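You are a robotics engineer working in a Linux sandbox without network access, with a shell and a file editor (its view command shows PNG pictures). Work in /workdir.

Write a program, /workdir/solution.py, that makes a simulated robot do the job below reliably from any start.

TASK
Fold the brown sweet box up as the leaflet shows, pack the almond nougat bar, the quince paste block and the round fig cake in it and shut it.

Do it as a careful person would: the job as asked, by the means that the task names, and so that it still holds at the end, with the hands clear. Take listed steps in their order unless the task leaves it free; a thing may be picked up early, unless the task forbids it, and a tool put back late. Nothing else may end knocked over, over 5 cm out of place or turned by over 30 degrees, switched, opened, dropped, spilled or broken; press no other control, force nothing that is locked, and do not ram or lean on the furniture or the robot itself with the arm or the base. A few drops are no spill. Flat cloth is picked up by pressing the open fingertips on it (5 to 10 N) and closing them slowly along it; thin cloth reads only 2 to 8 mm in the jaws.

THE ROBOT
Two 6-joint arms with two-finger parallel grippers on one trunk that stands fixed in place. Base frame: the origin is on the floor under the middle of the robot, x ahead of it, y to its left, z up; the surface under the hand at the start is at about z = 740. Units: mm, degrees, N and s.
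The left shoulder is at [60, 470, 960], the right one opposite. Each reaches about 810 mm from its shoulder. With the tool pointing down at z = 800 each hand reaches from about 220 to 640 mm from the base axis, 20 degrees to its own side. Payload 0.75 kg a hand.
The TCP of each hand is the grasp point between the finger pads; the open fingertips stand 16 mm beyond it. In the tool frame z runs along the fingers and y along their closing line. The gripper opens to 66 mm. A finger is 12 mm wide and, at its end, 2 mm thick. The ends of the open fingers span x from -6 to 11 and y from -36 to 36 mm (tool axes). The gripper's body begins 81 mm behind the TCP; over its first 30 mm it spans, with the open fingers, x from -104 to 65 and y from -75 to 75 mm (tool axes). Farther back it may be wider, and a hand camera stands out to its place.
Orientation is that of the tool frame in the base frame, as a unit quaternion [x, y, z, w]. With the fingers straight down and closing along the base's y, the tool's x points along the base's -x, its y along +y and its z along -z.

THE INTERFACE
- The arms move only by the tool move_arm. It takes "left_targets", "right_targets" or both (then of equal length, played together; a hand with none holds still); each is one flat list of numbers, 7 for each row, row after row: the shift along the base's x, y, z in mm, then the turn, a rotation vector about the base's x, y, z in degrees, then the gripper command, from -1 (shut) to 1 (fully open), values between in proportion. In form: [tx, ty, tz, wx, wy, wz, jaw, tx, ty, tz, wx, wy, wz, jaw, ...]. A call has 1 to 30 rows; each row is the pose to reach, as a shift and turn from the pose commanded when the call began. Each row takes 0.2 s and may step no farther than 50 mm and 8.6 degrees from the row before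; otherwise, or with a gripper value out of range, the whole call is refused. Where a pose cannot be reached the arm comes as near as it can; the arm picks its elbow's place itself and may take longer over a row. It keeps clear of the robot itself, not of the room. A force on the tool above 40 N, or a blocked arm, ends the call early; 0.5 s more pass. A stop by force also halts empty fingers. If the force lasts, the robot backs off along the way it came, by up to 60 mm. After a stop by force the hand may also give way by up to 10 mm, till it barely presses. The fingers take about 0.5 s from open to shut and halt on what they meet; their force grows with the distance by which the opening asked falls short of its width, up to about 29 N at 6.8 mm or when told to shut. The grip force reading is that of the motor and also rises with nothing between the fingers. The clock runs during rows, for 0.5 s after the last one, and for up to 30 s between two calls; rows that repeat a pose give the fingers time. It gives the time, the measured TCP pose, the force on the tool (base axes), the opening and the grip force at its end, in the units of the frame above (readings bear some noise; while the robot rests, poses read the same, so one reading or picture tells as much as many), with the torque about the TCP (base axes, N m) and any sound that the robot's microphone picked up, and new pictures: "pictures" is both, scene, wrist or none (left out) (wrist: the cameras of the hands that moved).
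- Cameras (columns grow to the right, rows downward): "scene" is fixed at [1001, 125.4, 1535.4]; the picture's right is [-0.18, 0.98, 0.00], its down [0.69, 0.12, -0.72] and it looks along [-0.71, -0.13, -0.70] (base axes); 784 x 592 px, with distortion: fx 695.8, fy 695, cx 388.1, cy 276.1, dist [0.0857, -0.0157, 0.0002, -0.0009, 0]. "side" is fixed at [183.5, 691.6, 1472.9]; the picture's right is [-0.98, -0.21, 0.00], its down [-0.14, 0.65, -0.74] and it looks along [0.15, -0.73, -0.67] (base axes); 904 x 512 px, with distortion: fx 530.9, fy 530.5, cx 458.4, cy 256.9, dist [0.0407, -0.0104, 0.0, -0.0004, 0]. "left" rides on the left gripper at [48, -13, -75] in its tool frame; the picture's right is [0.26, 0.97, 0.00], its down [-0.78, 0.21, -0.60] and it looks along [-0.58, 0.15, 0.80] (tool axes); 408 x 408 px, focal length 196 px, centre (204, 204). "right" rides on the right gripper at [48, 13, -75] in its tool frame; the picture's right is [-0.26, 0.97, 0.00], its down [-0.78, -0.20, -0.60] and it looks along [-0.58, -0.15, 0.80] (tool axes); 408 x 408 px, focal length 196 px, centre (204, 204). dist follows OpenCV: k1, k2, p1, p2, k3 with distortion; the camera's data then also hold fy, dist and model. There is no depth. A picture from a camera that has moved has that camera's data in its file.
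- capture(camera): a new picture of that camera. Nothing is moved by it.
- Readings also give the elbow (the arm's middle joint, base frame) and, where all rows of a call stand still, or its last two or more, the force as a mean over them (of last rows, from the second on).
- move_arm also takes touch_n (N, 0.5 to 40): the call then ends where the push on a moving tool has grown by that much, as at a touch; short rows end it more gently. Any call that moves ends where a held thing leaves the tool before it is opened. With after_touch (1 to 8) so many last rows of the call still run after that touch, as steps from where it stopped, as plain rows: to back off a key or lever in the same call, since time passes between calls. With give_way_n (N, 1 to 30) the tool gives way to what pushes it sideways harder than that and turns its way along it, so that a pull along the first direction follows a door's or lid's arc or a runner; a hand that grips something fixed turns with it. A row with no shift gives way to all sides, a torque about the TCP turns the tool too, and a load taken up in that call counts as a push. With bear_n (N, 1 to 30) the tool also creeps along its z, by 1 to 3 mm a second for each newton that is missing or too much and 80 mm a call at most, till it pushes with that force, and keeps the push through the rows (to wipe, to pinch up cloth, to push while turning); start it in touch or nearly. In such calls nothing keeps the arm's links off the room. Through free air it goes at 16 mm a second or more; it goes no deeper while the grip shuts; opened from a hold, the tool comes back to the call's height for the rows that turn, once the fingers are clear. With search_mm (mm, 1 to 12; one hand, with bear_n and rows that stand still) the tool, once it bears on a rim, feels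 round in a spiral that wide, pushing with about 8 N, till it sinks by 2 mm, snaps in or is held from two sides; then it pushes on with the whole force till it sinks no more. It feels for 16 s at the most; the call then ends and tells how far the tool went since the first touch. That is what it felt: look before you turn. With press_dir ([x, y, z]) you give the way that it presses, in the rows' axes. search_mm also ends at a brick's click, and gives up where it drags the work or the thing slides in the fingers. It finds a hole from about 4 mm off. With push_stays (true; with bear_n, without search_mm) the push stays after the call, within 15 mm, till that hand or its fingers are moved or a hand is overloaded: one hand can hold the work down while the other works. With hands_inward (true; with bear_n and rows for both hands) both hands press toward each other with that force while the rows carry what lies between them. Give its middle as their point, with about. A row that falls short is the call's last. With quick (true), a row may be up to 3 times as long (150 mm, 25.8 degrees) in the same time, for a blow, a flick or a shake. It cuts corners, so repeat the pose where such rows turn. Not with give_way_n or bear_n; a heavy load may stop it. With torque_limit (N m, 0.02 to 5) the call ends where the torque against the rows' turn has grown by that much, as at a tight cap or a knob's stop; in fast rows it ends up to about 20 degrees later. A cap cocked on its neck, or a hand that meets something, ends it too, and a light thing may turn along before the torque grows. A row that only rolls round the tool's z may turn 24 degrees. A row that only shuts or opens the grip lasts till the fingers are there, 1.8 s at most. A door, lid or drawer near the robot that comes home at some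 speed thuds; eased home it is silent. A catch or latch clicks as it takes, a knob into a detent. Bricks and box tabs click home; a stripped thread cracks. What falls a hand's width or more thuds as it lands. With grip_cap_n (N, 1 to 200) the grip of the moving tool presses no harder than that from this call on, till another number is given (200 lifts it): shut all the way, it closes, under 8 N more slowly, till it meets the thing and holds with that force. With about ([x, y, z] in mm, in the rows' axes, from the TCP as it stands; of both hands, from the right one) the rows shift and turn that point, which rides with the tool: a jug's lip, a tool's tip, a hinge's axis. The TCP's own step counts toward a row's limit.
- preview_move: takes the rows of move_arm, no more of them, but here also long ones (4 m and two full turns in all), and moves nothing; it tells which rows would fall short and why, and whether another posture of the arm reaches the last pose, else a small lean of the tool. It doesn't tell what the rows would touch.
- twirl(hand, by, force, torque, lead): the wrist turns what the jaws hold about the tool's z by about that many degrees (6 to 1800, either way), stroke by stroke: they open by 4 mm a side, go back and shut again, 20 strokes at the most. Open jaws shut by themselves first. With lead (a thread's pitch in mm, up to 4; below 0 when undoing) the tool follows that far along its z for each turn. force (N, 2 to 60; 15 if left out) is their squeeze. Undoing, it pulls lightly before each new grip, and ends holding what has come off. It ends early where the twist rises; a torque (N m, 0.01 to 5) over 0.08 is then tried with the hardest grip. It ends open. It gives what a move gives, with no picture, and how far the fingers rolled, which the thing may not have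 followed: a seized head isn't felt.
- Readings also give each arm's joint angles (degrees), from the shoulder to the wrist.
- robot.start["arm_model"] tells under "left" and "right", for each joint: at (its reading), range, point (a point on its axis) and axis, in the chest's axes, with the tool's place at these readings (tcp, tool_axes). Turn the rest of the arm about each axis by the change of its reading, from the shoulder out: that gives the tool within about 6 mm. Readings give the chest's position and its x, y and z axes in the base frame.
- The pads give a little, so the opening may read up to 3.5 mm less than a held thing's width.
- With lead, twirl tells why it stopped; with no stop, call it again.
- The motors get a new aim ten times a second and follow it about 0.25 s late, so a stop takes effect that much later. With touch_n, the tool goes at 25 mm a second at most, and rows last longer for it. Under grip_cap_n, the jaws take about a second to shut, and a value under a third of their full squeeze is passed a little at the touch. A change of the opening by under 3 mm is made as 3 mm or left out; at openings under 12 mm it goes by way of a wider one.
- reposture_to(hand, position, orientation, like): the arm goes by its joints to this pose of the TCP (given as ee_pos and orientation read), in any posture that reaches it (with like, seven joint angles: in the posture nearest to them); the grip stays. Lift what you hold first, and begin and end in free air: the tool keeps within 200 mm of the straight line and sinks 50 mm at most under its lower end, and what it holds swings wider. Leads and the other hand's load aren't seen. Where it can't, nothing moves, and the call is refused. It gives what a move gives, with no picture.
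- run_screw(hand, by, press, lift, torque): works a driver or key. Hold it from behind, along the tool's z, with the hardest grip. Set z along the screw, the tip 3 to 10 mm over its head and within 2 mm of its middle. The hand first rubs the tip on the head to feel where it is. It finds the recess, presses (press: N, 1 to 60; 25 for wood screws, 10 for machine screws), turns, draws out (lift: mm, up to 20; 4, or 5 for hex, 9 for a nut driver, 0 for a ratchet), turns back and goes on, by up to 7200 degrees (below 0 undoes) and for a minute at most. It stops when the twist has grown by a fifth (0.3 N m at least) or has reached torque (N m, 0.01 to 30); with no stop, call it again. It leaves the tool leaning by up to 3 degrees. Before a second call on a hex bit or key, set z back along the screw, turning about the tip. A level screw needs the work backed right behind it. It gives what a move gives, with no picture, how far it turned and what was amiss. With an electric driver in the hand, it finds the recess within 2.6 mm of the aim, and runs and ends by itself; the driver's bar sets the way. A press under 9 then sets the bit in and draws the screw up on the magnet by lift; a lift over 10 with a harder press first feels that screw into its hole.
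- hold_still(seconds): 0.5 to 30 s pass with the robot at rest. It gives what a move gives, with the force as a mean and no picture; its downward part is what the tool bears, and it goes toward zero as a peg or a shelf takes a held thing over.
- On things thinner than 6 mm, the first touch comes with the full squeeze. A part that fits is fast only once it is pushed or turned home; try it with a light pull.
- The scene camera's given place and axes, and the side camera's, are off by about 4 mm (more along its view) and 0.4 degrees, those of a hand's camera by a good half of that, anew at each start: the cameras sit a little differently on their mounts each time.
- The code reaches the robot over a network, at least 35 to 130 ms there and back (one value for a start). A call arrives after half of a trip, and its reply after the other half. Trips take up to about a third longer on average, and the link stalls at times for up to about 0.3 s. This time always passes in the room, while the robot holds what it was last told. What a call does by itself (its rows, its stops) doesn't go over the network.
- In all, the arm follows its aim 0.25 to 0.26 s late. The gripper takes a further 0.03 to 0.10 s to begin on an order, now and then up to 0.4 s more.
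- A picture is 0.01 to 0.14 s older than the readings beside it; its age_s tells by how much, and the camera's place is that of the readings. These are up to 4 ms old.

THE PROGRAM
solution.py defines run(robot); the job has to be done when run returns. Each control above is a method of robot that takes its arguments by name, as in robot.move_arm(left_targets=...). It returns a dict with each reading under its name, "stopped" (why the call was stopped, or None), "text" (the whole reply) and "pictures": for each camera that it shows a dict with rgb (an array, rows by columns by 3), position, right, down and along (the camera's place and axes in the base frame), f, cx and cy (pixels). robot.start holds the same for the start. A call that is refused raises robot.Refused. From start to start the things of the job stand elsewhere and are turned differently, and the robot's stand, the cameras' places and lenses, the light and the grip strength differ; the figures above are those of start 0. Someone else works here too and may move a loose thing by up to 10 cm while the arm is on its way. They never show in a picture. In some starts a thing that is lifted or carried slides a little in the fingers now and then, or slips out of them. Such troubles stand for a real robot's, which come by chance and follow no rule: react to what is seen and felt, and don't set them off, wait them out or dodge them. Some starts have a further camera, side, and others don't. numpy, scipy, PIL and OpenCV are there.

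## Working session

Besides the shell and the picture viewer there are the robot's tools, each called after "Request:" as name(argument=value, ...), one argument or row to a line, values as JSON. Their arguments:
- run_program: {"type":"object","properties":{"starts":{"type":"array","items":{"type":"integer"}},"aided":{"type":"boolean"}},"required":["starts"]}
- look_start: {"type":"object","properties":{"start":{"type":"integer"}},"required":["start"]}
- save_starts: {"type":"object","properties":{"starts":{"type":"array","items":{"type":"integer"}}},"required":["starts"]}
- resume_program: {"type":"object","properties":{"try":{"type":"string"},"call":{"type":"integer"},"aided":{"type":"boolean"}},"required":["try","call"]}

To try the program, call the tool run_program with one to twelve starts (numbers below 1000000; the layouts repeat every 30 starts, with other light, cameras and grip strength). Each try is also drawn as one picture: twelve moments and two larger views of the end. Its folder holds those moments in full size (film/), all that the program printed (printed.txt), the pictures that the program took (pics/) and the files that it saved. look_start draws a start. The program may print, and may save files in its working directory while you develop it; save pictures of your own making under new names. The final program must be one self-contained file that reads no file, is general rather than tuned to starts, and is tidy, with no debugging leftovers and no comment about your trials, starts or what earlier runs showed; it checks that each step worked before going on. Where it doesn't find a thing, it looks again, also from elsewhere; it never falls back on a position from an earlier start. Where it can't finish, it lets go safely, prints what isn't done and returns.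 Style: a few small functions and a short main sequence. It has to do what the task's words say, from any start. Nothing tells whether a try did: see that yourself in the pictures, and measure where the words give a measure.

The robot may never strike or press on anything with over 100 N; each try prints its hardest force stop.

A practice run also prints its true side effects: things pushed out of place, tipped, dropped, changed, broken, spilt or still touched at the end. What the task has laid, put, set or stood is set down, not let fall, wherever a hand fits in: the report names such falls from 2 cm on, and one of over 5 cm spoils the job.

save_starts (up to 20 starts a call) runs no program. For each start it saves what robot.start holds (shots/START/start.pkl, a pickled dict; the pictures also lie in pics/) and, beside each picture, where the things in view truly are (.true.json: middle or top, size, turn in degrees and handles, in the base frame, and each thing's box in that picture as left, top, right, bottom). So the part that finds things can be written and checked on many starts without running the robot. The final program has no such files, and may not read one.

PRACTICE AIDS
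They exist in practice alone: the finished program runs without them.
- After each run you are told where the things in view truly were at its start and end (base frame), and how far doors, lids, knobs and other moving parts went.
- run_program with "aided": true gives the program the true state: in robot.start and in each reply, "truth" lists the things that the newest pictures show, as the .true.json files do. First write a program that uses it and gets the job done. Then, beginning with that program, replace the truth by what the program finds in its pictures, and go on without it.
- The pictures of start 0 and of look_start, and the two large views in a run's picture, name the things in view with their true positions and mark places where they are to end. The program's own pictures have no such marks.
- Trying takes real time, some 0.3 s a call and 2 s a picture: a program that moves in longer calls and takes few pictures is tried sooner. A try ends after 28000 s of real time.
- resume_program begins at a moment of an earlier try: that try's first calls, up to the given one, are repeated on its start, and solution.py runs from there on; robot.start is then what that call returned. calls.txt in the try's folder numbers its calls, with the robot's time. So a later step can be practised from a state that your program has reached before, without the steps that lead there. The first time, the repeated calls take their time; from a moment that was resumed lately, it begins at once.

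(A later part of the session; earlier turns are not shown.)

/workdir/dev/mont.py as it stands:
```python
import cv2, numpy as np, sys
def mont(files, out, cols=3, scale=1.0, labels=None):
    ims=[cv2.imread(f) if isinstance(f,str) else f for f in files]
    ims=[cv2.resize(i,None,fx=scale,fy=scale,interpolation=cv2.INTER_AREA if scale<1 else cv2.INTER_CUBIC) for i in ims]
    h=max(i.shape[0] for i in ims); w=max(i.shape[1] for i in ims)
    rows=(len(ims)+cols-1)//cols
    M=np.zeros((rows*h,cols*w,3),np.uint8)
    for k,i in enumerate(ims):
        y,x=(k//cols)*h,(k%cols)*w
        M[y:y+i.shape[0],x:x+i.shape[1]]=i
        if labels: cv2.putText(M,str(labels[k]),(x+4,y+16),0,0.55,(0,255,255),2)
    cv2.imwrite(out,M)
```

```bash
cd /workdir && cat src/e_fold.py
```

```text
# ------------------------------------------------------------------ folding
# Steps are planned in the box frame with X away from the robot; for a blank that lies the other
# way round they are mirrored and the hands swap their parts.

SET = 0.55  # the share of a bend that a crease keeps


def facing(along, closing):
    return tool(0 * X, along, np.asarray(closing, float))[:3, :3]


def tilted(toward, degrees):
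    """The turn that leans an upright tool's wrist toward a level direction."""
    return rot(np.cross(Z, toward), degrees)


class Job:
    """The rig, with the hand at the front wall and the hand at the lid."""

    def __init__(self, rig, table):
        self.rig, self.world, self.table = rig, rig.world, table
        self.sense = 1 if self.world.box[0, 0] > 0 else -1
        self.lidder, self.fronter = (rig.arms[hand] for hand in HANDS[::self.sense])

    def name(self, kind, side):
        return kind + ("R" if side * self.sense > 0 else "L")

    def aim(self, point, R, gap, force=(0, 0, 0), on=TIP, box=None):
        """The aim that puts the tool's point `on` at a point of the box."""
        frame = (self.world.box if box is None else box) @ np.diag([self.sense, 1, 1, 1])
        T = frame @ pose(R, np.asarray(point, float) - R @ on) @ np.diag([1, self.sense, 1, 1])
        return Aim(T, gap, frame[:3, :3] @ np.asarray(force, float))

    def resting(self, arm, x, y, tilt=28, z=1.5, force=0.0, box=None):
        """The aim of open fingertips on the card, with the wrist leaning toward its own end of the blank."""
        back = Y if arm is self.lidder else -Y
        if box is not None:
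            back = rot(Z, -np.degrees(np.arcsin(max(box[1, 0], 0)))) @ back
        R = tilted(back, tilt) @ facing(-Z, np.cross(Z, back))
        return self.aim([x, y, z], R, 50, -force * Z, TIP - 5.5 * X, box)

    def other(self, arm):
        return self.lidder if arm is self.fronter else self.fronter

    def confirm(self, *arms, **folds):
        """Look with these hands, and make sure that the box has stayed and that these folds are within their bounds."""
        if self.rig.look(*arms, shift=3, folds=folds) > 15 and not folds:
            raise Failed("the box has moved")
        for fold, (low, high) in folds.items():
            if not low <= self.world.angles[fold] <= high:
                raise Failed(f"the {fold} fold stands at {self.world.angles[fold]:.0f} degrees")

    def hold(self, arm, *spot):
        """Press the card on the table with one hand."""
        self.rig.travel({arm: self.resting(arm, *spot, z=70)})
        self.confirm(arm)
        self.rig.move({arm: [self.resting(arm, *spot, z=12)]})
        self.rig.move({arm: [self.resting(arm, *spot), self.resting(arm, *spot, force=25)]}, speed=6)
        self.confirm()

    def work(self, arm, aims, **options):
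        """Take one hand through its aims while the other, which holds the card down, leans against its push."""
        holder = self.other(arm)
        held = [Aim(holder.aim.T, holder.aim.gap, [*(-0.6 * aim.force[:2]), holder.aim.force[2]]) for aim in aims]
        return self.rig.move({arm: aims, holder: held}, **options)

    def slide(self, step, spots):
        """Drag the blank, with the hands pressing on it at these spots."""
        boxes = [nudged(self.world.box, step * share) for share in np.linspace(0, 1.15, 5)]
        paths = {}
        for arm, spot in spots.items():
            aims = [self.resting(arm, *spot, box=box) for box in boxes]
            way = unit(apply(aims[-1].T, TIP) - apply(aims[0].T, TIP) + 1e-6)
            paths[arm] = [aims[0]] + [Aim(aim.T, aim.gap, 9 * (0.4 * way - Z)) for aim in aims] + [
                aims[-1], self.resting(arm, *spot, z=12, box=boxes[-1])]
        self.rig.travel({arm: self.resting(arm, *spot, z=12, box=boxes[0]) for arm, spot in spots.items()})
        self.rig.move(paths, speed=10)
        self.world.x[self.world.part["box"]] += step
        self.rig.look(*spots, shift=10)

    def place(self, x, y, yaw, front_spot=(0, -150), lid_spot=(0, 200, 20), slack=12):
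        """Slide the blank till it lies at a place."""
        for tries in range(5):
            step = step_between(self.world.box, pose(rot(Z, 90 + (yaw - 90) * self.sense), [x, self.sense * y, 0])) * [1, 1, 0, 0, 0, 1]
            if np.linalg.norm(step * [1, 1, 0, 0, 0, 3]) < slack + 3 * tries:
                return
            self.slide(step, {self.fronter: front_spot, self.lidder: lid_spot})
        raise Failed("the blank does not slide")

    def pad(self, crease, out, beside, flip=1):
        """The aims of a finger pad behind a panel of the bottom, for each angle and radius of its swing."""
        closing, hinge = flip * np.cross(beside, Z), np.cross(out, Z)
        corner = TIP + (closing @ out) * OPEN / 2 * Y + 6 * flip * X

        def at(angle, radius, push=0, lift=0, lean=13, roll=22, yaw=-3, above=0):
            R = rot(np.cross(beside, out), yaw) @ tilted(out, lean) @ tilted(beside, roll) @ facing(-Z, closing)
            panel = rot(hinge, angle)
            return self.aim(crease + panel @ (radius * out - CARD / 2 * Z) + above * Z, R, OPEN,
                            panel @ (lift * Z - push * out), corner)

        return at

    def swing(self, arm, fold, crease, out, width, beside, flip=1):
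        """Get a finger pad under the edge of a flat panel.

        One corner of the fingertip lifts the edge by friction as the hand rolls about the other,
        which stays on the table. A twist then hands the edge over to the pad above that lower corner.
        """
        at = self.pad(crease, out, beside, flip)
        self.rig.travel({arm: at(0, width + 9, 0, 0, 7, -3, 12, 12)})
        self.work(arm, [at(0, width + off, push, -press, 7, -3, 12, 0.6)
                        for off, push, press in ((9, 0, 0), (8, 0, 4), (2, 5, 4), (1, 13, 4))]
                  + [at(0, width + 2, 13, -4, 7, 28, 12), at(0, width - 1, 13, -4, 13, 28, -6)], speed=4)
        if self.world.angles[fold] < 15:
            self.feel_edge(arm)
        return at

    def arc(self, at, width, angles, grip, lean=13, roll=22, press=3):
        """The aims of a swing in which the fingertip creeps from the panel's edge to the radius `grip`."""
        return [at(angle, np.interp(angle, [10, 90], [width, grip]), np.interp(angle, [30, 60], [9, 0]),
                   np.interp(angle, [120, 154], [3, press]), np.interp(angle, [40, 85], [13, lean]),
                   np.interp(angle, [30, 80], [22, roll]), above=np.interp(angle, [30, 70], [-5, 0])) for angle in angles]

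    def feel_edge(self, arm):
        """A finger that has lost the edge runs on ahead of its aim, for nothing takes its push."""
        ahead = (apply(arm.true, TIP) - apply(arm.aim.T, TIP)) @ unit(arm.aim.force * [1, 1, 0])
        if ahead > 7:
            raise Failed("the finger slipped off the edge")

    def crease(self, arm, fold, crease, out, width, beside, bend, flip=1, lean=13, roll=22, press=3):
        """Bend a flat panel well past upright and hold it there, so that it springs back to upright."""
        at = self.swing(arm, fold, np.array(crease, float), out, width, beside, flip)
        self.work(arm, self.arc(at, width, np.linspace(12, 60, 5), width - 8, lean, roll), speed=6)
        self.work(arm, self.arc(at, width, np.linspace(75, bend, 7), width - 8, lean, roll, press), speed=8)
        self.rig.wait(5)
        self.rig.snap("bent", arm.hand)
        self.work(arm, [at(angle, width - 7, 0, 0, lean, roll) for angle in np.linspace(bend - 15, bend * 0.45, 5)], speed=12)
        self.world.expect(**{fold: (SET * bend, 6)})
        self.rig.go(arm, pose(p=60 * Z) @ arm.aim.T)
        self.confirm(arm, **{fold: (SET * bend - 12, 115)})

    def side_wall(self, side):
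        if side > 0:
            outward = np.clip(340 - apply(self.world.box, 205 * Y)[0], 0, 90)
            self.place(max(355, self.table.edge(-70 * self.sense) + 75), -115, 0, lid_spot=(outward, 205, 15))
        else:
            self.place(max(420, self.table.edge(-80 * self.sense) + 165), 0, 10)
        self.hold(self.lidder, -40 * side, 45)
        self.world.expect(**{self.name(ear, side): (-21, 4) for ear in ("earF", "earB")})
        self.crease(self.fronter, self.name("side", side), [91.5 * side, -55, 0], side * X, 53, -Y, 154, press=14)

    def ear(self, arm, fold, side, end):
        """Take an ear loosely between the fingers and turn it round its crease, well past square."""
        start, bend = max(self.world.angles[fold], -12), 157 if end > 0 else 142

        def at(angle, gap, above=0):
            turn, out = rot(Z, side * end * angle), np.interp(angle, [100, 140], [0, end > 0])
            return self.aim([side * 91.5, end * 93, 20 + 14 * out + above] + turn @ ((42 + 8 * out) * end * Y),
                            turn @ rot(Z, -90 * side * end) @ DOWN, gap)

        self.rig.travel({arm: at(start, 56)})
        self.work(arm, [at(start, 7)], rest=2)
        self.work(arm, [at(angle, 7) for angle in np.linspace(start + 15, bend, 9)])
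        self.rig.wait(3)
        self.work(arm, [at(bend - 25, 10), at(85, 20), at(80, 40), at(80, 40, 65)])
        self.world.expect(**{fold: (SET * bend, 6)})

    def ears(self, end):
        arm, kind = (self.lidder, "earB") if end > 0 else (self.fronter, "earF")
        folds = {self.name(kind, side): side for side in (1, -1)}
        self.place(390, -5, 0, slack=25 if end > 0 else 15)
        self.rig.park(arm)
        self.hold(self.other(arm), *((0, -150, 15) if end > 0 else (0, 125, 20)))
        for fold, side in folds.items():
            if self.world.angles[fold] < 70:
                self.ear(arm, fold, side, end)
        self.confirm(arm, **dict.fromkeys(folds, (70, 110)))

    def front_wall(self):
        self.place(390, -5, 0, (0, 20, 8), slack=35)
        self.hold(self.lidder, 5, 140, 22)
        at = self.swing(self.fronter, "front", -96.5 * Y, -Y, 112, X, -1)
        self.work(self.fronter, self.arc(at, 112, np.linspace(6, 104, 13), 92), speed=8)
        self.rig.wait(2)
        self.work(self.fronter, [at(70, 100), at(50, 104), at(35, 125), at(45, 150)], speed=12)
        self.world.expect(front=(47, 8), top=(2, 3), inner=(1, 3))
        self.confirm(self.fronter, front=(35, 75))

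    def straighten(self, side):
        at = self.pad(np.array([91.5 * side, -55, 0]), side * X, -Y)
        self.rig.travel({self.fronter: at(50, 52)}, 110)
        self.work(self.fronter, [at(75, 44), at(94, 44, 0, 1.5), at(70, 46)], speed=6)

    def inner_wall(self):
        """One finger rolls the inner wall over and down while the other backs the front wall; then they pinch both."""
        arm = self.fronter

        def at(y, z, lean, gap, push=(0, 0)):
            return self.aim([0, y, z], tilted(-Y, lean) @ DOWN, gap, (0, *push), TIP + gap / 2 * Y)

        if not self.lidder.aim.force.any():
            self.place(390, -5, 0, (0, 20, 8), slack=35)
            self.hold(self.lidder, 5, 140, 22)
        for side in (1, -1):
            self.straighten(side)
        self.rig.travel({arm: at(-205, 62, 35, 54)}, 125)
        self.rig.look(arm)
        self.work(arm, [at(-150, 75, 35, 54), at(-120, 92, 35, 54), at(-99, 98, 35, 54, (3, 0)),
                        at(-78, 96, 35, 54, (3, -1)), at(-61, 86, 35, 54, (2, -2))], speed=6)
        self.work(arm, [at(-52, 72, 32, 56, (1, -3)), at(-49, 55, 25, 55, (0, -4)), at(-50, 38, 17, 51, (0, -4)),
                        at(-57, 22, 8, 43, (0, -4)), at(-66, 11, -3, 37, (0, -4)), at(-72, 8, -14, 39, (-3, -3)),
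                        at(-72, 13, -14, 39, (-4, 1))], speed=4)
        heard = self.work(arm, [at(-76, 15, -14, 28), at(-82, 17, -14, 21), at(-88, 19, -13, 12), Aim(at(-88, 19, -8, 14).T, 0),
                                Aim(at(-88, 17, 0, 10).T, 0)], speed=1, rest=1)
        heard += self.work(arm, [Aim(at(-88, 17, 0, 10).T, 0)], rest=4, grip_cap_n=7)
        heard += self.work(arm, [Aim(at(-88, 6, 0, 10).T, 0, -10 * Z)], speed=2, rest=2)
        self.rig.snap("down", arm.hand)
        self.work(arm, [at(-73, 9, 0, 40)], rest=3, grip_cap_n=200)
        self.work(arm, [at(-73, 90, 0, 40)])
        if "click" not in heard:
            raise Failed("the tabs did not click")
        self.world.expect(front=(90, 0.5), top=(81, 1), inner=(98, 1), earFL=(90, 0.5), earFR=(90, 0.5), sideL=(88.5, 0.5), sideR=(88.5, 0.5))

    def back_wall(self):
        """Scoop the lid up between the fingers, draw the back wall upright by it, and lay it down again."""
        arm, hinge = self.lidder, 96.5 * Y

        def at(angle, radius, lean, gap, pull=0, finger=1):
            return self.aim(hinge + rot(X, angle) @ [0, radius, -finger * CARD / 2], tilted(Y, lean) @ DOWN, gap,
                            rot(X, angle) @ (pull * Y), TIP + finger * gap / 2 * Y)

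        self.place(390, -5, 0, (0, -20, 20), slack=35)
        self.rig.park(arm)
        self.hold(self.fronter, 0, 20, 25)
        pad = self.swing(arm, "back", hinge, Y, 280, X, -1)
        self.work(arm, [pad(0, 277, 9, -2, 32, 16), pad(0, 270, 4, -1, 48, 4), at(2, 250, 50, OPEN)], speed=4)
        self.work(arm, [at(18, 240, 50, OPEN), at(30, 222, 50, 36), at(32, 205, 50, 16)], speed=16)
        self.work(arm, [at(32, 205, 50, 2)], rest=4)
        self.work(arm, [at(angle, 215, 93 - angle, 2, 9) for angle in np.linspace(40, 60, 3)], speed=12)
        self.work(arm, [at(angle, 216, 95 - angle, 2, 9) for angle in np.linspace(70, 100, 4)], speed=12)
        self.rig.wait(2)
        self.rig.snap("back", "scene")
        self.work(arm, [at(angle, 216, 90 - angle, 2, 2) for angle in np.linspace(85, 40, 5)], speed=16)
        self.work(arm, [at(angle, 228, lean, OPEN, finger=-1) for angle, lean in ((35, 45), (20, 20), (0.5, -3))], speed=16)
        self.rig.travel({arm: self.resting(arm, 0, 380, 10, z=110)})
        self.world.expect(back=(1, 1), lid=(3, 2), flap=(2, 4))

    def hold_lid(self, side):
        if side > 0:
            self.place(max(360, self.table.edge(0) + 65), -140, 0, (0, -20, 20), (0, 250, 10))
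        else:
            self.place(max(400, self.table.edge(70 * self.sense) + 112), -235, -10, (0, 170), (0, 330, 20))
        self.rig.travel({self.lidder: self.resting(self.lidder, 0, 380, 10, z=110)})
        self.hold(self.fronter, -20 * side, 187)

    def wing(self, side):
        self.hold_lid(side)
        self.crease(self.lidder, self.name("wing", side), [87 * side, 280, 0], side * X, 44.5, Y,
                    *((168, -1, 25, 22) if side > 0 else (164, -1, 22, 18)))

    def flap(self):
        if not self.fronter.aim.force.any():
            self.hold_lid(-1)
        self.crease(self.lidder, "flap", [0, 332.5, 0], Y, 44, -X, 122, 1, 32, 8)

    def poke(self, arm, point, lean, gap=0, force=(0, 0, 0), finger=1):
        """The aim of a hand that leans toward its own end of the box, with its lower fingertip at a point."""
        back = Y if arm is self.lidder else -Y
        return self.aim(point, tilted(back, lean) @ DOWN, gap, force, TIP + finger * gap / 2 * back)

    def fence(self, y, z, tilt=40, force=(0, 0, 0)):
        """The aim of the front hand with both fingertips side by side at a place on the box's middle line."""
        return self.aim([0, y, z], tilted(-Y, tilt) @ facing(-Z, X), OPEN, force, TIP + 5.5 * X)

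    def lift_lid(self):
        arm = self.lidder

        def at(angle, radius, lean, push=0):
            return self.poke(arm, 96.5 * Y + rot(X, angle) @ (radius * Y), lean, 0, -push * Y)

        self.rig.travel({arm: at(18, 280, 44), self.fronter: self.fence(-130, 90)})
        self.confirm(arm, self.fronter)
        self.rig.travel({arm: at(3, 256, 44), self.fronter: self.fence(-116, 42)})
        self.rig.move({arm: [at(0.3, 246, 45)], self.fronter: [self.fence(-98.5, 42)]}, speed=5)
        self.rig.move({arm: [at(0.2, 233, 45, 2)]}, speed=4)
        self.rig.move({arm: [at(4, 230, 54, 2), at(9, 223, 63, 1), at(14, 210, 70)]}, speed=5)
        self.rig.move({arm: [at(20, 195, 70), at(36, 185, 70), at(54, 172, 70)]}, speed=12)
        self.rig.move({arm: [self.poke(arm, outside("lid", 57, back=back, lid=lid), 66, gap, finger=-1) for back, lid, gap in (
            (44, 18, 0), (50, 20, OPEN), (63, 25, OPEN), (76, 31, OPEN), (86, 36, OPEN))]}, speed=6)
        self.world.expect(back=(90, 1), lid=(24, 5))
        self.confirm(lid=(10, 45))

    def shut(self):
        H, F = self.lidder, self.fronter

        def roll(opening, clamp=0, gap=OPEN):
            return self.poke(H, [0, 98.5, 40], opening + 11.5, gap, -clamp * Y)

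        def on_flap(opening, flap, off=0):
            return self.fence(*outside("flap", 24, off, back=90, lid=88 - opening, flap=flap)[1:], 50, (flap - 60) / 18 * Y)

        self.lift_lid()
        fence = self.fence(-98.5, 42, force=4 * Y)
        self.rig.move({H: [roll(a, 4) for a in np.linspace(52, 24, 8)] + [roll(24)], F: [fence] * 8 + [Aim(fence.T, OPEN)]})
        self.rig.snap("24", F.hand)
        self.rig.move({F: [self.fence(-130, 70), self.fence(-125, 115, 50), on_flap(24, 60, 10)]}, speed=12)
        self.rig.move({F: [on_flap(24, a) for a in np.linspace(65, 106, 5)]}, speed=3)
        self.rig.snap("flap", F.hand)
        steps = np.linspace(22, 9, 7)
        self.rig.move({F: [on_flap(a, 106) for a in steps], H: [roll(a) for a in steps]}, speed=4)
        self.rig.snap("in", F.hand)
        self.rig.move({F: [self.fence(-108, 70, 45), self.fence(-108, 115, 25), self.fence(-72, 110, 15)]}, speed=10)
        self.rig.move({F: [self.fence(-72, 58, 15), self.fence(-72, 57, 15, -5 * Z)], H: [roll(3)] * 2}, speed=4)
        self.rig.wait(3)
        self.rig.snap("pressed", F.hand)
        self.rig.move({F: [self.fence(-72, 66, 15), self.fence(-87, 66, 0), self.fence(-87, 55, 0), self.fence(-87, 54, 0, -18 * Z)]}, speed=4)
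        self.rig.wait(4)
        self.rig.snap("top", F.hand)
        self.rig.move({H: [self.poke(H, [0, 112, 60], 20, OPEN)]}, speed=5)
        self.rig.park()
        self.world.expect(back=(89, 1), lid=(90, 2), flap=(87, 1))
        self.confirm(lid=(85, 100))
        self.rig.snap("end", *self.rig.fixed)
```

```bash
cd /workdir && cat src/f_pack.py src/g_main.py; cat dev/lib.py
```

```text
# ------------------------------------------------------------------ the sweets

BODY = np.array([(x, side * y, z) for side in (1, -1) for x, y, z in (
    (-36, 76, -76), (22, 76, -76), (-110, 22, -88), (-110, 22, -135), (60, 23, -72), (-33, 62, -42), (28, 62, -42))])
STAND = 210, 858  # the gripper's body keeps beyond this x or above this z
VIEWPOINTS = [(400, 260, 1000, 90), (400, 330, 1000, -90), (380, 400, 1020, 0), (340, 150, 1040, 30)]


class Packer:
    """Finds the sweets and moves them."""

    def __init__(self, rig):
        self.rig, self.world, self.table = rig, rig.world, None
        self.sweets = [
            Sweet("round fig cake", (54, 54, 22), [0, -1, -1, 0.3, -1, 1.5], 4, (-28, 47)),
            Sweet("quince paste block", (75, 48, 22), [0, -1, -1, 0, 1, -1], 5.5, (-30, -33)),
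            Sweet("almond nougat bar", (115, 42, 20), [0, -1, -1, 1, -1, -1], 5.5, (34, 0)),
        ]

    def overlook(self, x, y, z, turn):
        """New pictures from all cameras, with the hands high over their halves of the table."""
        arms = self.rig.arms.values()
        self.rig.travel({arm: Aim(pose(rot(Z, arm.side * turn) @ DOWN, [x, arm.side * y, z]), OPEN) for arm in arms})
        return self.rig.views(*arms)

    def spot(self, sweet, views):
        """Search both halves of the table for a sweet; tells whether it was found."""
        sweet.middle, sweet.yaw, fit = max((
            sweet.search(self.world, [view for view in views if view.name in self.rig.fixed + [arm.hand]], [480, arm.side * 360], 360)
            for arm in self.rig.arms.values()), key=lambda found: found[2])
        return fit > 0.55

    def seek(self, sweet):
        if not any(self.spot(sweet, self.overlook(*viewpoint)) for viewpoint in VIEWPOINTS[::-1]):
            raise Failed(f"the {sweet.name} is not to be seen")

    def survey(self):
        views = [view for viewpoint in VIEWPOINTS[:3] for view in self.overlook(*viewpoint)]
        for sweet in self.sweets:
            if not self.spot(sweet, views):
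                self.seek(sweet)
        self.table = Tabletop(self.world, [view for view in views if view.name in HANDS], self.sweets)

    def reaches(self, arm, T):
        body = apply(T, BODY)
        if ((body[:, 0] < STAND[0]) & (body[:, 2] < STAND[1])).any() or body[:, 2].min() < TABLE + 12:
            return False
        postures = (arm.posture(pose(p=up * Z) @ T) for up in (0, 75))
        return all(q is not None and arm.chain.margin(q) > 3 and q[4] > 12 for q in postures)

    def grasp(self, sweet, ends):
        """The hand, and its most upright poses that take a sweet from where it lies to one of these ends."""
        turns = [(turn, 0) for turn in range(0, 360, 30)] if sweet.round else product((0, 180), (0, 20, -20))
        options = []
        for (turn, askew), lean, tilt, off in product(turns, range(-45, 46, 15), (0, 10, -10), (0,) if sweet.round else (0, 14, -14)):
            R = rot(Y, lean) @ rot(X, tilt) @ DOWN
            grip = pose(R, [off, 0, 1.5 + 0.4 * abs(tilt)] - R @ (TIP - 7 * Z))
            start = sweet.pose @ pose(rot(Z, turn + askew))
            for end in ends(start):
                body = np.vstack([apply(T @ grip, BODY) for T in (start, end)])
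                clash = max(0, (self.table.depth[self.table.cells(body)] - 0.15 * (body[:, 2] - TABLE)).max())
                cost = abs(lean) + 2.5 * abs(tilt) + 2 * abs(askew) + 2 * abs(off) + 3 * clash - 2 * start[:3, 0] @ end[:3, 0]
                options.append((cost, start @ grip, end @ grip))
        arm = self.rig.arms["left" if sweet.middle[1] > 0 else "right"]
        for _, start, end in sorted(options, key=lambda option: option[0]):
            if self.reaches(arm, start) and self.reaches(arm, end):
                return arm, start, end
        raise Failed(f"the {sweet.name} is out of reach")

    def take(self, sweet, ends):
        """Hover over a sweet till it is seen right under the hand, and grip it; gives the hand and its end pose."""
        for _ in range(5):
            arm, start, _ = self.grasp(sweet, ends)
            self.rig.travel({arm: Aim(pose(p=70 * Z) @ start, OPEN)})
            was = sweet.middle
            sweet.middle, sweet.yaw, fit = sweet.search(self.world, [self.rig.view(arm.hand)], was, 120)
            if fit < 0.5:
                self.seek(sweet)
            elif np.linalg.norm(sweet.middle - was) < 15:
                arm, start, end = self.grasp(sweet, ends)
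                self.rig.travel({arm: Aim(pose(p=30 * Z) @ start, OPEN)}, 70)
                self.rig.go(arm, start, speed=8)
                self.rig.go(arm, start, 0, rest=9, grip_cap_n=sweet.grip)
                if abs(arm.width - sweet.width + 2) < 7:
                    return arm, end
                self.rig.go(arm, start, OPEN, rest=3)
        raise Failed(f"the {sweet.name} could not be gripped")

    def bring(self, arm, end, height):
        """Lift what a hand holds and take it over its end pose, keeping it low till it nears the box."""
        low = pose(p=28 * Z) @ arm.aim.T
        self.rig.go(arm, low, speed=8)
        way = [pose(p=share * (end - low)[:3, 3] * [1, 1, 0]) @ low for share in np.linspace(0, 1, 20)]
        card = cv2.convexHull(np.float32(np.vstack(outlines(self.world.frames))[:, :2]))
        clear = takewhile(lambda T: cv2.pointPolygonTest(card, T[:2, 3].tolist(), True) < -85 and self.reaches(arm, T), way)
        self.rig.travel({arm: Aim([low, *clear][-1], 0)}, 0)
        self.rig.travel({arm: Aim(raised(end, height), 0)}, height)

    def set_down(self, arm, sweet, end):
        self.rig.go(arm, pose(p=22 * Z) @ end)
        self.rig.go(arm, pose(p=-Z) @ end, speed=6, rest=1)
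        if arm.width < sweet.width - 9:
            raise Failed(f"the {sweet.name} slipped out")
        self.rig.go(arm, arm.aim.T, min(sweet.width + 12, OPEN), rest=3)
        self.rig.go(arm, pose(p=70 * Z) @ end, speed=12, grip_cap_n=200)
        self.rig.go(arm, arm.aim.T, OPEN, rest=1)
        sweet.middle, sweet.yaw, fit = sweet.search(self.world, [self.rig.view(arm.hand)], end[:3, 3], 60)

    def carry(self, sweet, ends, into_box=False):
        """Move a sweet; if that goes wrong while it is still held, put it back."""
        arm, end = self.take(sweet, ends)
        start, box = arm.aim.T, self.world.box
        try:
            self.bring(arm, end, 72 if into_box else 33)
            if into_box and self.rig.look() > 6:
                end = self.world.box @ inv(box) @ end
                self.rig.travel({arm: Aim(raised(end, 72), 0)}, 72)
            self.set_down(arm, sweet, end)
        except Failed:
            self.rig.wait(1.5)
            sweet.middle = np.array([*arm.true[:2, 3], sweet.middle[2]])
            if abs(arm.width - sweet.width + 2) < 7:
                self.rig.travel({arm: Aim(pose(p=22 * Z) @ start, 0)}, 72)
                self.set_down(arm, sweet, start)
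            raise

    def set_aside(self, sweet):
        """Move a sweet out of the strip in which the blank is worked, to where it is easy to reach."""
        def spare(points):
            x, y = points[..., 0], points[..., 1]
            lidward = y * np.sign(self.world.box[0, 0])
            apart = np.max([-365 - lidward, lidward - 425, x - 570, np.minimum(x - 480, lidward - 340)], 0) - sweet.radius
            return np.min([apart, 560 - np.hypot(x - 60, np.abs(y) - 470), x - 265], 0)

        if spare(sweet.middle) > -10:
            return
        points = np.stack(np.meshgrid(range(200, 700, 10), range(-700, 700, 10), sweet.middle[2:]), -1).reshape(-1, 3)
        points = points[points[:, 1] * sweet.middle[1] > 0]
        room = np.min([spare(points), self.table.room[self.table.cells(points)] - sweet.radius - 20] + [
            np.linalg.norm(points - other.middle, axis=1) - other.radius - sweet.radius - 15
            for other in self.sweets if other is not sweet], 0)
        goal = points[np.argmax(10 * np.minimum(room, 10) - np.linalg.norm(points - sweet.middle, axis=1))]
        self.carry(sweet, lambda start: [pose(rot(Z, turn) @ start[:3, :3], goal) for turn in (0, 60, -60)])

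    def berth(self, sweet):
        """The pose in the box that a sweet is to have."""
        box = self.world.box
        turn = rot(Z, self.world["box"][5] + (0 if box[0, 0] > 0 else 180))
        return pose(turn @ rot(Z, 90), apply(box, [0, 3, (CARD + sweet.height) / 2]) + turn @ sweet.spot)

    def pack(self, sweet):
        self.rig.park()
        self.rig.look()
        self.carry(sweet, lambda start: [self.berth(sweet) @ pose(rot(Z, turn)) for turn in (0, 180)], into_box=True)
        if np.linalg.norm(sweet.middle - self.berth(sweet)[:3, 3]) > 14:
            raise Failed(f"the {sweet.name} is not in its place")


# ------------------------------------------------------------------ the job


def steps(rig, packer):
    """The job's steps in their order: what each does, its function and its arguments."""
    yield "finding the blank", rig.find_blank
    yield "finding the sweets", packer.survey
    for sweet in packer.sweets:
        yield f"setting the {sweet.name} aside", packer.set_aside, sweet
    job = Job(rig, packer.table)
    yield "raising the far side wall", job.side_wall, 1
    yield "raising the near side wall", job.side_wall, -1
    yield "turning in the front ears", job.ears, -1
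    yield "turning in the back ears", job.ears, 1
    yield "raising the front wall", job.front_wall
    yield "rolling in the inner wall", job.inner_wall
    yield "raising the back wall", job.back_wall
    yield "folding the far wing", job.wing, 1
    yield "folding the near wing", job.wing, -1
    yield "folding the flap", job.flap
    yield "bringing the box between the hands", job.place, 362, 0, 0, (0, -20, 20), (0, 260, 20)
    for sweet in packer.sweets:
        yield f"packing the {sweet.name}", packer.pack, sweet
    yield "shutting the lid", job.shut


def attempt(rig, what, step, *arguments):
    """Do a step, clearing the hands and looking anew after each failure; tells whether it got done."""
    for tries in range(4):
        try:
            if tries:
                rig.look(shift=5, folds=FOLDS)
            step(*arguments)
            return True
        except (Failed, rig.robot.Refused) as trouble:
            print(f"While {what}: {trouble}.")
            rig.withdraw()
    return False


def run(robot):
    rig = Rig(robot)
    for what, *step in steps(rig, Packer(rig)):
        if not attempt(rig, what, *step):
            print(f"Not done: {what}, and all that comes after it.")
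            return
    print("The box is folded, packed and shut.")
import glob,os
for _f in sorted(glob.glob('/workdir/src/[a-y]_*.py')): exec(compile(open(_f).read(),_f,'exec'))
import pickle,json,time,builtins
from mont import mont
np.set_printoptions(suppress=True,precision=1,linewidth=170)
def draw(view,camera,frames,sc=1,col=(0,0,255),marks=True,lines=True):
    c=view.picture
    im=cv2.resize(c['rgb'][:,:,::-1],None,fx=sc,fy=sc,interpolation=cv2.INTER_CUBIC)
    if lines:
      for n,(_,_,_,poly) in PANELS.items():
        P=np.c_[poly,np.zeros(len(poly))]
        for a,b in zip(P,np.roll(P,-1,0)):
            W=apply(frames[n],np.linspace(a,b,12)); W=W[(W-camera[:3,3])@camera[:3,2]>10]
            if len(W)>1:
                uv=np.clip((project(c,camera,W)+.5)*sc-.5,-5000,5000)
                cv2.polylines(im,[(uv*16).astype(np.int32)],False,col,1,cv2.LINE_AA,4)
    if marks and hasattr(view,'tally'):
        m,ok,uv,wh=view.tally[:4]
        for o,u in zip(ok,uv): cv2.circle(im,tuple(((u+.5)*sc).astype(int).tolist()),1,(255,0,0) if o else (0,255,255),-1)
    return im
def truthd(things):
    mp={'brown sweet box':'base','back wall':'back','front wall':'front','wall top':'top','inner wall':'inner','lid':'lid','lid flap':'flap','left side':'sideL','right side':'sideR','left lid wing':'wingL','right lid wing':'wingR','left back ear':'earBL','right back ear':'earBR','left front ear':'earFL','right front ear':'earFR'}
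    return {mp.get(t['name'].replace('brown sweet box ',''),t['name']):t for t in things}
def start_truth(i):
    T={}
    for c in ['scene','side','left','right']: T.update(truthd(json.load(open(f'/workdir/shots/{i if i<70 else i%30}/pics/000_{c}.true.json'))['things']))
    return T
def true_box(i):
    T=start_truth(i); loc={'back':(0,123),'lid':(0,241),'flap':(0,354.6),'inner':(0,-182.6),'base':(0,0),'front':(0,-123),'top':(0,-153),'sideL':(-118,0),'sideR':(118,0),'wingL':(-107.8,244.7),'wingR':(107.8,244.7),'earBL':(-118,122.5),'earBR':(118,122.5),'earFL':(-118,-122.5)}
    a=np.array([complex(*v) for k,v in loc.items() if k in T]); b=np.array([complex(*T[k]['centre'][:2]) for k in loc if k in T])
    r=((b-b.mean())*np.conj(a-a.mean())).sum(); r/=abs(r); o=b.mean()-r*a.mean()
    return np.array([o.real,o.imag,741.5,0,0,np.degrees(np.angle(r))])
class Counted:
    def __init__(s,robot,g): s._r,s._g=robot,g; s.start=robot.start; s.Refused=getattr(robot,'Refused',KeyboardInterrupt)
    def __getattr__(s,k):
        f=getattr(s._r,k)
        def call(*a,**kw):
            g=s._g
            try: r=f(*a,**kw)
            except s.Refused as e: g.log('Refused Fail',k,e); raise
            g.n+=1; g.time=r.get('time_s',g.time); g.reply=r
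            return r
        return call
class Dev(Rig):
    def __init__(s,robot,resume=None):
        if resume: s.__dict__.update(pickle.load(open(resume,'rb')))
        else: super().__init__(robot); s.n=0
        s.robot=Counted(robot,s)
        s.f=open('log.txt','w',buffering=1); s.t0=time.time(); s.calls=[]; s.shots=[]; s.seen={}; s.last={}; s.time=0
        s.L,s.R=s.arms['left'],s.arms['right']
    def log(s,*a): builtins.print(f'[{s.n} t={s.time} w={time.time()-s.t0:.0f}]',*a,file=s.f)
    def send(s,rows,**o):
        n=s.n
        try: return super().send(rows,**o)
        finally:
          r=s.reply if s.n>n else None
          for i,a in enumerate(rows if r else []):
            s.calls.append((a.hand,[x[0] for x in rows[a]],a.q,a.planned,a.read,np.r_[a.force,r[a.hand+'_ft_torque']],s.n))
            s.log(' ',a.hand[0],len(rows[a]),'tip',apply(inv(s.world.box)@a.true,TIP),'miss',step_between(inv(s.world.box)@a.aim.T@pose(p=TIP),inv(s.world.box)@a.true@pose(p=TIP))[:3],'w',a.width,r[a.hand+'_finger_force'],'F',a.force,'q5',round(min(x[0][4] for x in rows[a])),*([r['stopped'] or '',[l for l in r['text'].split('\n') if 'sound' in l.lower() or 'reach' in l or 'heard' in l or 'short' in l] or ''] if i==0 else []))
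    def view(s,name):
        r=s.robot.capture(camera=name)
        v=View(name,r['pictures'][name],s.arms[name].q if name in HANDS else None); v.truth=truthd(r.get('truth') or []); v.n=s.n
        v.state=(s.world.x.copy(),s.world.cov.copy(),{h:(a.true,a.width) for h,a in s.arms.items()})
        s.seen.update(v.truth); s.last[name]=v
        pickle.dump((v.name,v.picture,v.q,v.truth,v.state),open(f'v{s.n:04d}_{name}.pkl','wb'))
        return v
    def snap(s,label,*names):
        T={}
        for n in names:
            v=s.view(n); T.update(v.truth); s.shots.append((f'{s.n} {label}',v))
        b=T.get('base',{})
        s.log('SNAP',label,b.get('centre'),b.get('yaw'),b.get('tilt'),{k:t['now'] for k,t in T.items() if abs(t.get('now',0))>0.5})
        return T
    def mark(s,name):
        pickle.dump({k:v for k,v in s.__dict__.items() if k not in('robot','f','calls','shots','seen','last','reply')},open(name+'.pkl','wb')); s.log('MARK',name,'call',s.n)
    def sheet(s,cols=4):
        ims=[]
        for l,v in s.shots:
            im=v.picture['rgb'][:,:,::-1]
            if v.q is None:
                c=project(v.picture,v.read,apply(s.world.box,[0,40,20])); d=np.linalg.norm(v.read[:3,3]-s.world.box[:3,3]); k=408/(560*v.picture['f']/d)
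                im=cv2.warpAffine(im,np.array([[k,0,204-k*c[0]],[0,k,204-k*c[1]]]),(408,408),flags=cv2.INTER_CUBIC)
            ims.append(im.copy())
        if ims: mont(ims,'sheet.png',cols if len(ims)<13 else 6,1 if len(ims)<13 else .7,[l for l,v in s.shots])
        pickle.dump(s.calls,open('calls.pkl','wb'))
def guard(robot,f,resume=None):
    import traceback
    g=G[0]=Dev(robot,resume)
    try: f(g)
    except Exception: g.log(traceback.format_exc()); print(traceback.format_exc()[-200:])
    g.sheet()
def calibrate0(g,st):
    w=g.world; w.reset(w.part['box'],true_box(st),[3,3,.3,.05,.05,1])
    w.observe([View(n,g.robot.start['pictures'][n]) for n in g.fixed])
    P=[([340,150,900],25,10,20),([380,110,840],15,-15,100),([300,130,830],35,15,60),([340,90,850],30,-10,0)]
    for a,sg in((g.L,1),(g.R,-1)): g.reposture(a,pose(DOWN,[330,sg*330,980]))
    for a,sg in((g.L,1),(g.R,-1)):
        for p,t,u,v in P:
            g.go(a,pose(rot(X,-sg*t)@rot(Y,u)@rot(Z,-sg*v)@DOWN,np.array(p)*[1,sg,1]),speed=35,rest=1); w.observe([g.view(a.hand)])
        g.go(a,pose(DOWN,[330,sg*280,900]),speed=35)
    g.log('box',w['box'],'err',w['box']-true_box(st),[(h,w[h+' joints'],w[h]) for h in HANDS])
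def _boxpts(x,y,z,n=3):
    return np.array(np.meshgrid(np.linspace(*x,n),np.linspace(*y,n),np.linspace(*z,n))).reshape(3,-1).T
def gripper_pts(gap,hand='right',n=10):
    F=[]
    for s in(1,-1):
        for z in np.r_[np.linspace(17,-42,2*n),-50,-60,-75]:
            k=min(17-z,59)/59; x0,x1=-4-28*k,8+19*k
            if z<-55: x0,x1=-27,18
            for x in np.linspace(x0,x1,5):
                for y in(gap/2+2*k,gap/2+2+27*k): F.append((x,s*y,z))
    s=1 if hand=='right' else -1
    body=np.r_[_boxpts((-36,22),(-76,76),(-103,-76),6),_boxpts((-110,-55),(-22,22),(-135,-90),4),_boxpts((40,60),(s*3,s*23),(-92,-70)),_boxpts((-35,30),(-35,35),(-230,-103),5)]
    return np.array(F),body
def clearances(g,Ts):
    from scipy.spatial import cKDTree
    P={h:[apply(T,p) for p in gripper_pts(gap,h)] for h,(T,gap) in Ts.items()}; out={}
    for h,(F,Bd) in P.items():
        A=np.r_[F,Bd]; out[h[0]+'plat']=np.hypot(np.maximum(A[:,0]-185,0),np.maximum(np.maximum(A[:,2]-833,785-A[:,2]),0)).min(); out[h[0]+'table']=Bd[:,2].min()-740
    out['hands']=cKDTree(np.vstack(P['left'])).query(np.vstack(P['right']))[0].min()
    return out
class Dry(Dev):
    """no robot: checks reach and clearances"""
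    def send(s,rows,**o):
        worst={}; tt={}
        for k in range(len(list(rows.values())[0])):
            for a,r in rows.items():
                q=r[k][0]; j=step_between(a.chain.fk(a.order),a.chain.fk(q)); assert np.linalg.norm(j[:3])<50 and np.linalg.norm(j[3:])<8.6,j; a.q=a.order=q; a.read=a.chain.fk(q); s.cap=o.get('grip_cap_n',s.cap); a.width=max(r[k][1],46*(s.cap<6))
                worst[a.hand[0]+'lim']=min(worst.get(a.hand[0]+'lim',99),a.chain.margin(q)); worst[a.hand[0]+'q5']=min(worst.get(a.hand[0]+'q5',99),abs(q[4]),abs(q[4]+s.world[a.hand+' joints'][4]))
            for h,a in s.arms.items():
                for key,d in touches(s.world.frames,a.true,a.width,h).items(): tt[h[0]+key]=min(tt.get(h[0]+key,99),round(d))
            for n,v in clearances(s,{h:(a.true,a.width) for h,a in s.arms.items()}).items(): worst[n]=min(worst.get(n,999),v)
        s.n+=1; bad={n:round(float(v)) for n,v in worst.items() if v<{'lim':5,'q5':12,'plat':24,'table':10,'ands':20}[n[1:]]}
        bad.update({k:v for k,v in tt.items() if k[1]=='B' or s.verbose})
        a=list(rows)[0]
        if bad or s.verbose>1: print('dry',s.n,s.label,a.hand[0],apply(inv(s.world.box)@a.true,TIP).round(),'q',a.q.round(),bad)
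        return 'heard: click, click'
    label=''; verbose=False; cap=200
    def wait(s,t): s.n+=1
    def move(s,paths,**o): return super().move({a:[Aim(x.T,x.gap) for x in p] for a,p in paths.items()},**o)
    def withdraw(s):
        for a in s.arms.values(): a.q=a.posture(a.home); a.read=a.home; a.restart(a.q)
    def view(s,name): s.n+=1; return type('V',(),{'name':name})
    def snap(s,label,*names): s.n+=len(names); return {}
    def mark(s,name): pass
    def log(s,*a): pass
def dry(f,st=None,resume=None):
    class Rb: start=pickle.load(open(f'/workdir/shots/{st or 0}/start.pkl','rb'))
    cwd=os.getcwd(); os.chdir('/tmp'); g=Dry(Rb,resume); os.chdir(cwd); World.observe=World.gauge=lambda *a,**k:None
    for a in g.arms.values(): a.aim.force=a.aim.force*0; a.order=a.order_for(a.aim); a.read=a.chain.fk(a.order)
    try: f(g); print('dry ok',g.n)
    except Failed as e: print('FAILED',g.label,e,[a.planned.round() for a in g.arms.values()])

def _grid(poly):
    P=np.array(poly); G=np.array(np.meshgrid(np.linspace(P[:,0].min()+.1,P[:,0].max()-.1,int(np.ptp(P[:,0])/5)+2),np.linspace(P[:,1].min()+.1,P[:,1].max()-.1,int(np.ptp(P[:,1])/5)+2))).reshape(2,-1).T
    G=G[in_polygon(poly,G)]; return np.c_[G,0*G[:,0]]
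GRID={n:_grid(p[3]) for n,p in PANELS.items()}
def gripper_dist(P,gap,hand):
    x,y,z=P.T; k=np.clip(17-z,0,59)/59; ya=np.abs(y)-gap/2
    out=lambda *d:np.where(np.max(d,0)>0,np.linalg.norm(np.maximum(d,0),axis=0),np.max(d,0))
    fin=out(np.maximum(-4-28*k-x,x-8-19*k)*.92,np.maximum(-ya,(ya-2-27*k)*.9),np.maximum(z-17,-76-z))
    bx=lambda a,b,c:out(np.maximum(a[0]-x,x-a[1]),np.maximum(b[0]-y,y-b[1]),np.maximum(c[0]-z,z-c[1]))
    s=13 if hand=='right' else -13
    return fin,np.min([bx((-36,22),(-76,76),(-103,-76)),bx((-110,-55),(-22,22),(-135,-88)),bx((40,60),(s-10,s+10),(-92,-70)),bx((-35,30),(-35,35),(-230,-103))],0)
def touches(frames,T,gap,hand):
    o={}
    for n in NAMES:
        f,b=gripper_dist(apply(inv(T)@frames[n],GRID[n]),gap,hand)
        if f.min()<3: o['f:'+n]=f.min()-1.5
        if b.min()<7: o['B:'+n]=b.min()-1.5
    return o
LOC={'back':(0,123),'lid':(0,241),'flap':(0,354.6),'inner':(0,-182.6),'base':(0,0),'front':(0,-123),'top':(0,-153),'sideL':(-118,0),'sideR':(118,0),'wingL':(-107.8,244.7),'wingR':(107.8,244.7),'earBL':(-118,122.5),'earBR':(118,122.5),'earFL':(-118,-122.5),'earFR':(118,-122.5)}
def box_from_truth(T):
    ang={k:t['now'] for k,t in T.items() if 'now' in t and k in FOLDS}; F=panel_frames(np.eye(4),ang)
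    def known(k): return k=='base' or (k in ang and known(PANELS[k][0]))
    K=[k for k in LOC if k in T and known(k)]
    if len(K)<2: return None
    a=np.array([complex(*apply(F[k],[*LOC[k],0])[:2]) for k in K]); b=np.array([complex(*T[k]['centre'][:2]) for k in K])
    r=((b-b.mean())*np.conj(a-a.mean())).sum(); r/=abs(r); o=b.mean()-r*a.mean()
    return np.array([o.real,o.imag,np.degrees(np.angle(r))])
_look=Rig.look
def _devlook(s,*a,**kw):
    g=s; g.seen={}; r=_look(s,*a,**kw); T=g.seen
    if isinstance(g,Dry): return r
    b=box_from_truth(T) if T else None; e=s.world['box'][[0,1,5]]
    g.log('LOOK box',e,'err',None if b is None else (e-b+180)%360-180,' '.join(f"{k}={v:.0f}/{T[k]['now'] if k in T else '?'}" for k,v in s.world.angles.items() if (k in kw.get('folds',()) and abs(v)>1) or abs(T.get(k,{}).get('now',v)-v)>5))
    return r
Rig.look=_devlook
G=[None]
_search=Sweet.search
def _devsearch(s,world,views,near,reach):
    r=_search(s,world,views,near,reach); g=G[0]; t=None
    for v in views: t=getattr(v,'truth',{}).get(s.name,t)
    if g: g.log('FIND',s.name.split()[1],[v.name for v in views] if len(views)<4 else len(views),r[0][:2],r[1],round(float(r[2]),2),'err',None if t is None else np.r_[r[0][:2]-t['centre'][:2],0 if s.round else (r[1]-t['yaw']+90)%180-90,t['centre'][2],t['tilt']])
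    return r
Sweet.search=_devsearch
def pipeline(g,last=99,tries=2):
    if not hasattr(g,'packer'): g.packer=Packer(g); g.step=0
    g.packer.rig=g; first=g.step
    def told(*a,**k):
        if isinstance(g,Dry):
            builtins.print(*a,**k)
            if str(a[0]).startswith('While'): raise Failed('dry')
        else:
            g.log('Failed',*a)
            if str(a[0]).startswith('While'): g.snap('failed',*g.fixed)
    globals()['print']=told
    try:
      for k,(what,f,*a) in enumerate(steps(g,g.packer)):
        if k<first: continue
        if k>last: break
        g.label=what; g.log('STEP',k,what)
        if not attempt(g,what,f,*a): builtins.print('NOT DONE',what); break
        g.step=k+1; g.packer.rig=None; g.mark(f's{k}'); g.packer.rig=g
    finally: del globals()['print']
def dry_all(i,off=(0,0),last=99):
    T={**start_truth(i+30),**start_truth(i)}; T={k:(np.array(t['centre']),t['yaw']) for k,t in T.items() if 'centre' in t and 'yaw' in t}
    def loc(w,v,reach,turn):
        if turn>90: w.x[w.part['box']]=true_box(i)
        return 1
    World.locate_box=loc
    Sweet.search=lambda s,w,v,near,reach:(*T[s.name],1)
    def grasp(p,s,ends,_g=Packer.__dict__.get('_g') or Packer.grasp):
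        Packer._g=_g; t=time.time(); r=_g(p,s,ends); p.last=r; p.t=time.time()-t; return r
    Packer.grasp=grasp
    def take(p,s,ends,_t=Packer.__dict__.get('_t') or Packer.take):
        Packer._t=_t; r=_t(p,s,ends); arm,a,b=p.last; N=b@inv(a)@s.pose; T[s.name]=N[:3,3],rotvec(N[:3,:3])[2]
        lean=np.degrees(np.arccos(-a[2,2]))
        if lean>1 or 'aside' in p.rig.label: print(f'  {s.name.split()[1]} {s.middle[:2].round()}->{N[:2,3].round()}'+(f' lean {lean:.0f} t{p.t:.1f}' if lean>1 else ''),end=';')
        return r
    Packer.take=take
    def table(t,w,views,sw,_i=Tabletop.__dict__.get('_i') or Tabletop.__init__):
        Tabletop._i=_i; _i(t,w,[View(n,pickle.load(open(f'/workdir/shots/{k}/start.pkl','rb'))['pictures'][n]) for k in range(i,70,30) for n in('scene','side')],sw); print('edge',t.edge(-115),t.edge(20),end=';')
    Tabletop.__init__=table
    def place(j,x,y,*a,_p=Job.__dict__.get("_p") or Job.place,**k): Job._p=_p; _p(j,x+off[0],y+off[1],*a,**k)
    Job.place=place
    print('\n==',i,end=' '); dry(lambda g:pipeline(g,last,tries=1),i)
def search_hold(j,holder,step,xs,ys,tilts=(10,20,28,35,42),top=6):
    from scipy.spatial import cKDTree
    g=j.rig; wk=j.other(holder); rec=[]; send=g.send
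    def rs(rows,**o):
        for T,gap in rows.get(wk,[]):
            q=wk.chain.ik(T,wk.q); wk.q=q; wk.read=wk.commanded=T; rec.append(apply(pose(p=-7*Z)@wk.true,np.vstack(gripper_pts(gap,wk.hand,3))))
        return {'stopped':None}
    g.send=rs; fr=j.world.frames; step(); g.send=send; tree=cKDTree(np.vstack(rec[len(rec)//4:])); out=[]
    for x in xs:
      for y in ys:
        for t in tilts:
          for az in range(0,360,15):
            d=rot(Z,az)@X
            if d[1]*np.sign(holder.chain.points[0][1])<.3: continue
            for fl in(1,-1):
                a=j.aim([x,y,1.5],tilted(d,t)@facing(-Z,fl*np.cross(d,Z)),50,on=TIP+5.5*fl*X)
                P=apply(a.T,np.vstack(gripper_pts(50,holder.hand,3))); c=tree.query(P)[0].min()
                if c<15: continue
                pc=99
                for n in NAMES:
                    if abs(fr[n][2,2])<.9: pc=min(pc,*[v.min() for v in gripper_dist(apply(inv(a.T)@fr[n],GRID[n]),50,holder.hand)])
                if pc<6 or P[:,2].min()<738: continue
                q=None
                for q6 in(0,120,-120):
                    q0=holder.q.copy(); q0[3:]=0,50,q6; q=holder.solve(a.T,q0)
                    if q is not None: break
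                if q is None or holder.chain.margin(q)<9 or abs(q[4])<18: continue
                out.append((round(c),round(pc),x,y,t,az,fl,round(holder.chain.margin(q))))
    for o in sorted(out,reverse=True)[:top]: print('hands,panel,x,y,tilt,az,flip,margin',o)
def load_views(run,ns):
    out=[]
    for n in ns:
        f=glob.glob(f'/workdir/runs/{run}/v{n:04d}_*.pkl')
        if f:
            name,pic,q,truth,state=pickle.load(open(f[0],'rb')); v=View(name,pic,q); v.truth,v.state,v.n=truth,state,n; out.append(v)
    return out
def load_world(run,v):
    st=int(run.split('start')[1]); start=pickle.load(open(f'/workdir/shots/{st if st<70 else st%30}/start.pkl','rb'))
    w=pickle.load(open(f'/workdir/runs/{run}/s0.pkl','rb'))['world']; w.x,w.cov=v.state[0].copy(),v.state[1].copy(); return w
PAL=np.uint8([(0,0,0),(0,160,0),(40,90,140),(255,255,255),(0,120,255),(200,0,160)])
def around(run,ns,p,half=45,sc=3):
    ims=[];cl=[];lab=[]
    for v in load_views(run,ns):
        w=load_world(run,v); u=project(v.picture,w.camera(v),np.array(p,float)); M=np.array([[sc,0,sc*(half-u[0])],[0,sc,sc*(half-u[1])]])
        ims.append(cv2.warpAffine(v.picture['rgb'][:,:,::-1],M,(2*half*sc,)*2,flags=cv2.INTER_CUBIC)); cl.append(cv2.warpAffine(PAL[v.colours],M,(2*half*sc,)*2,flags=cv2.INTER_NEAREST)); lab.append(f'{v.n} {v.name}')
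    mont(ims+cl,'/workdir/m1.png',len(ims),1,lab*2)
```

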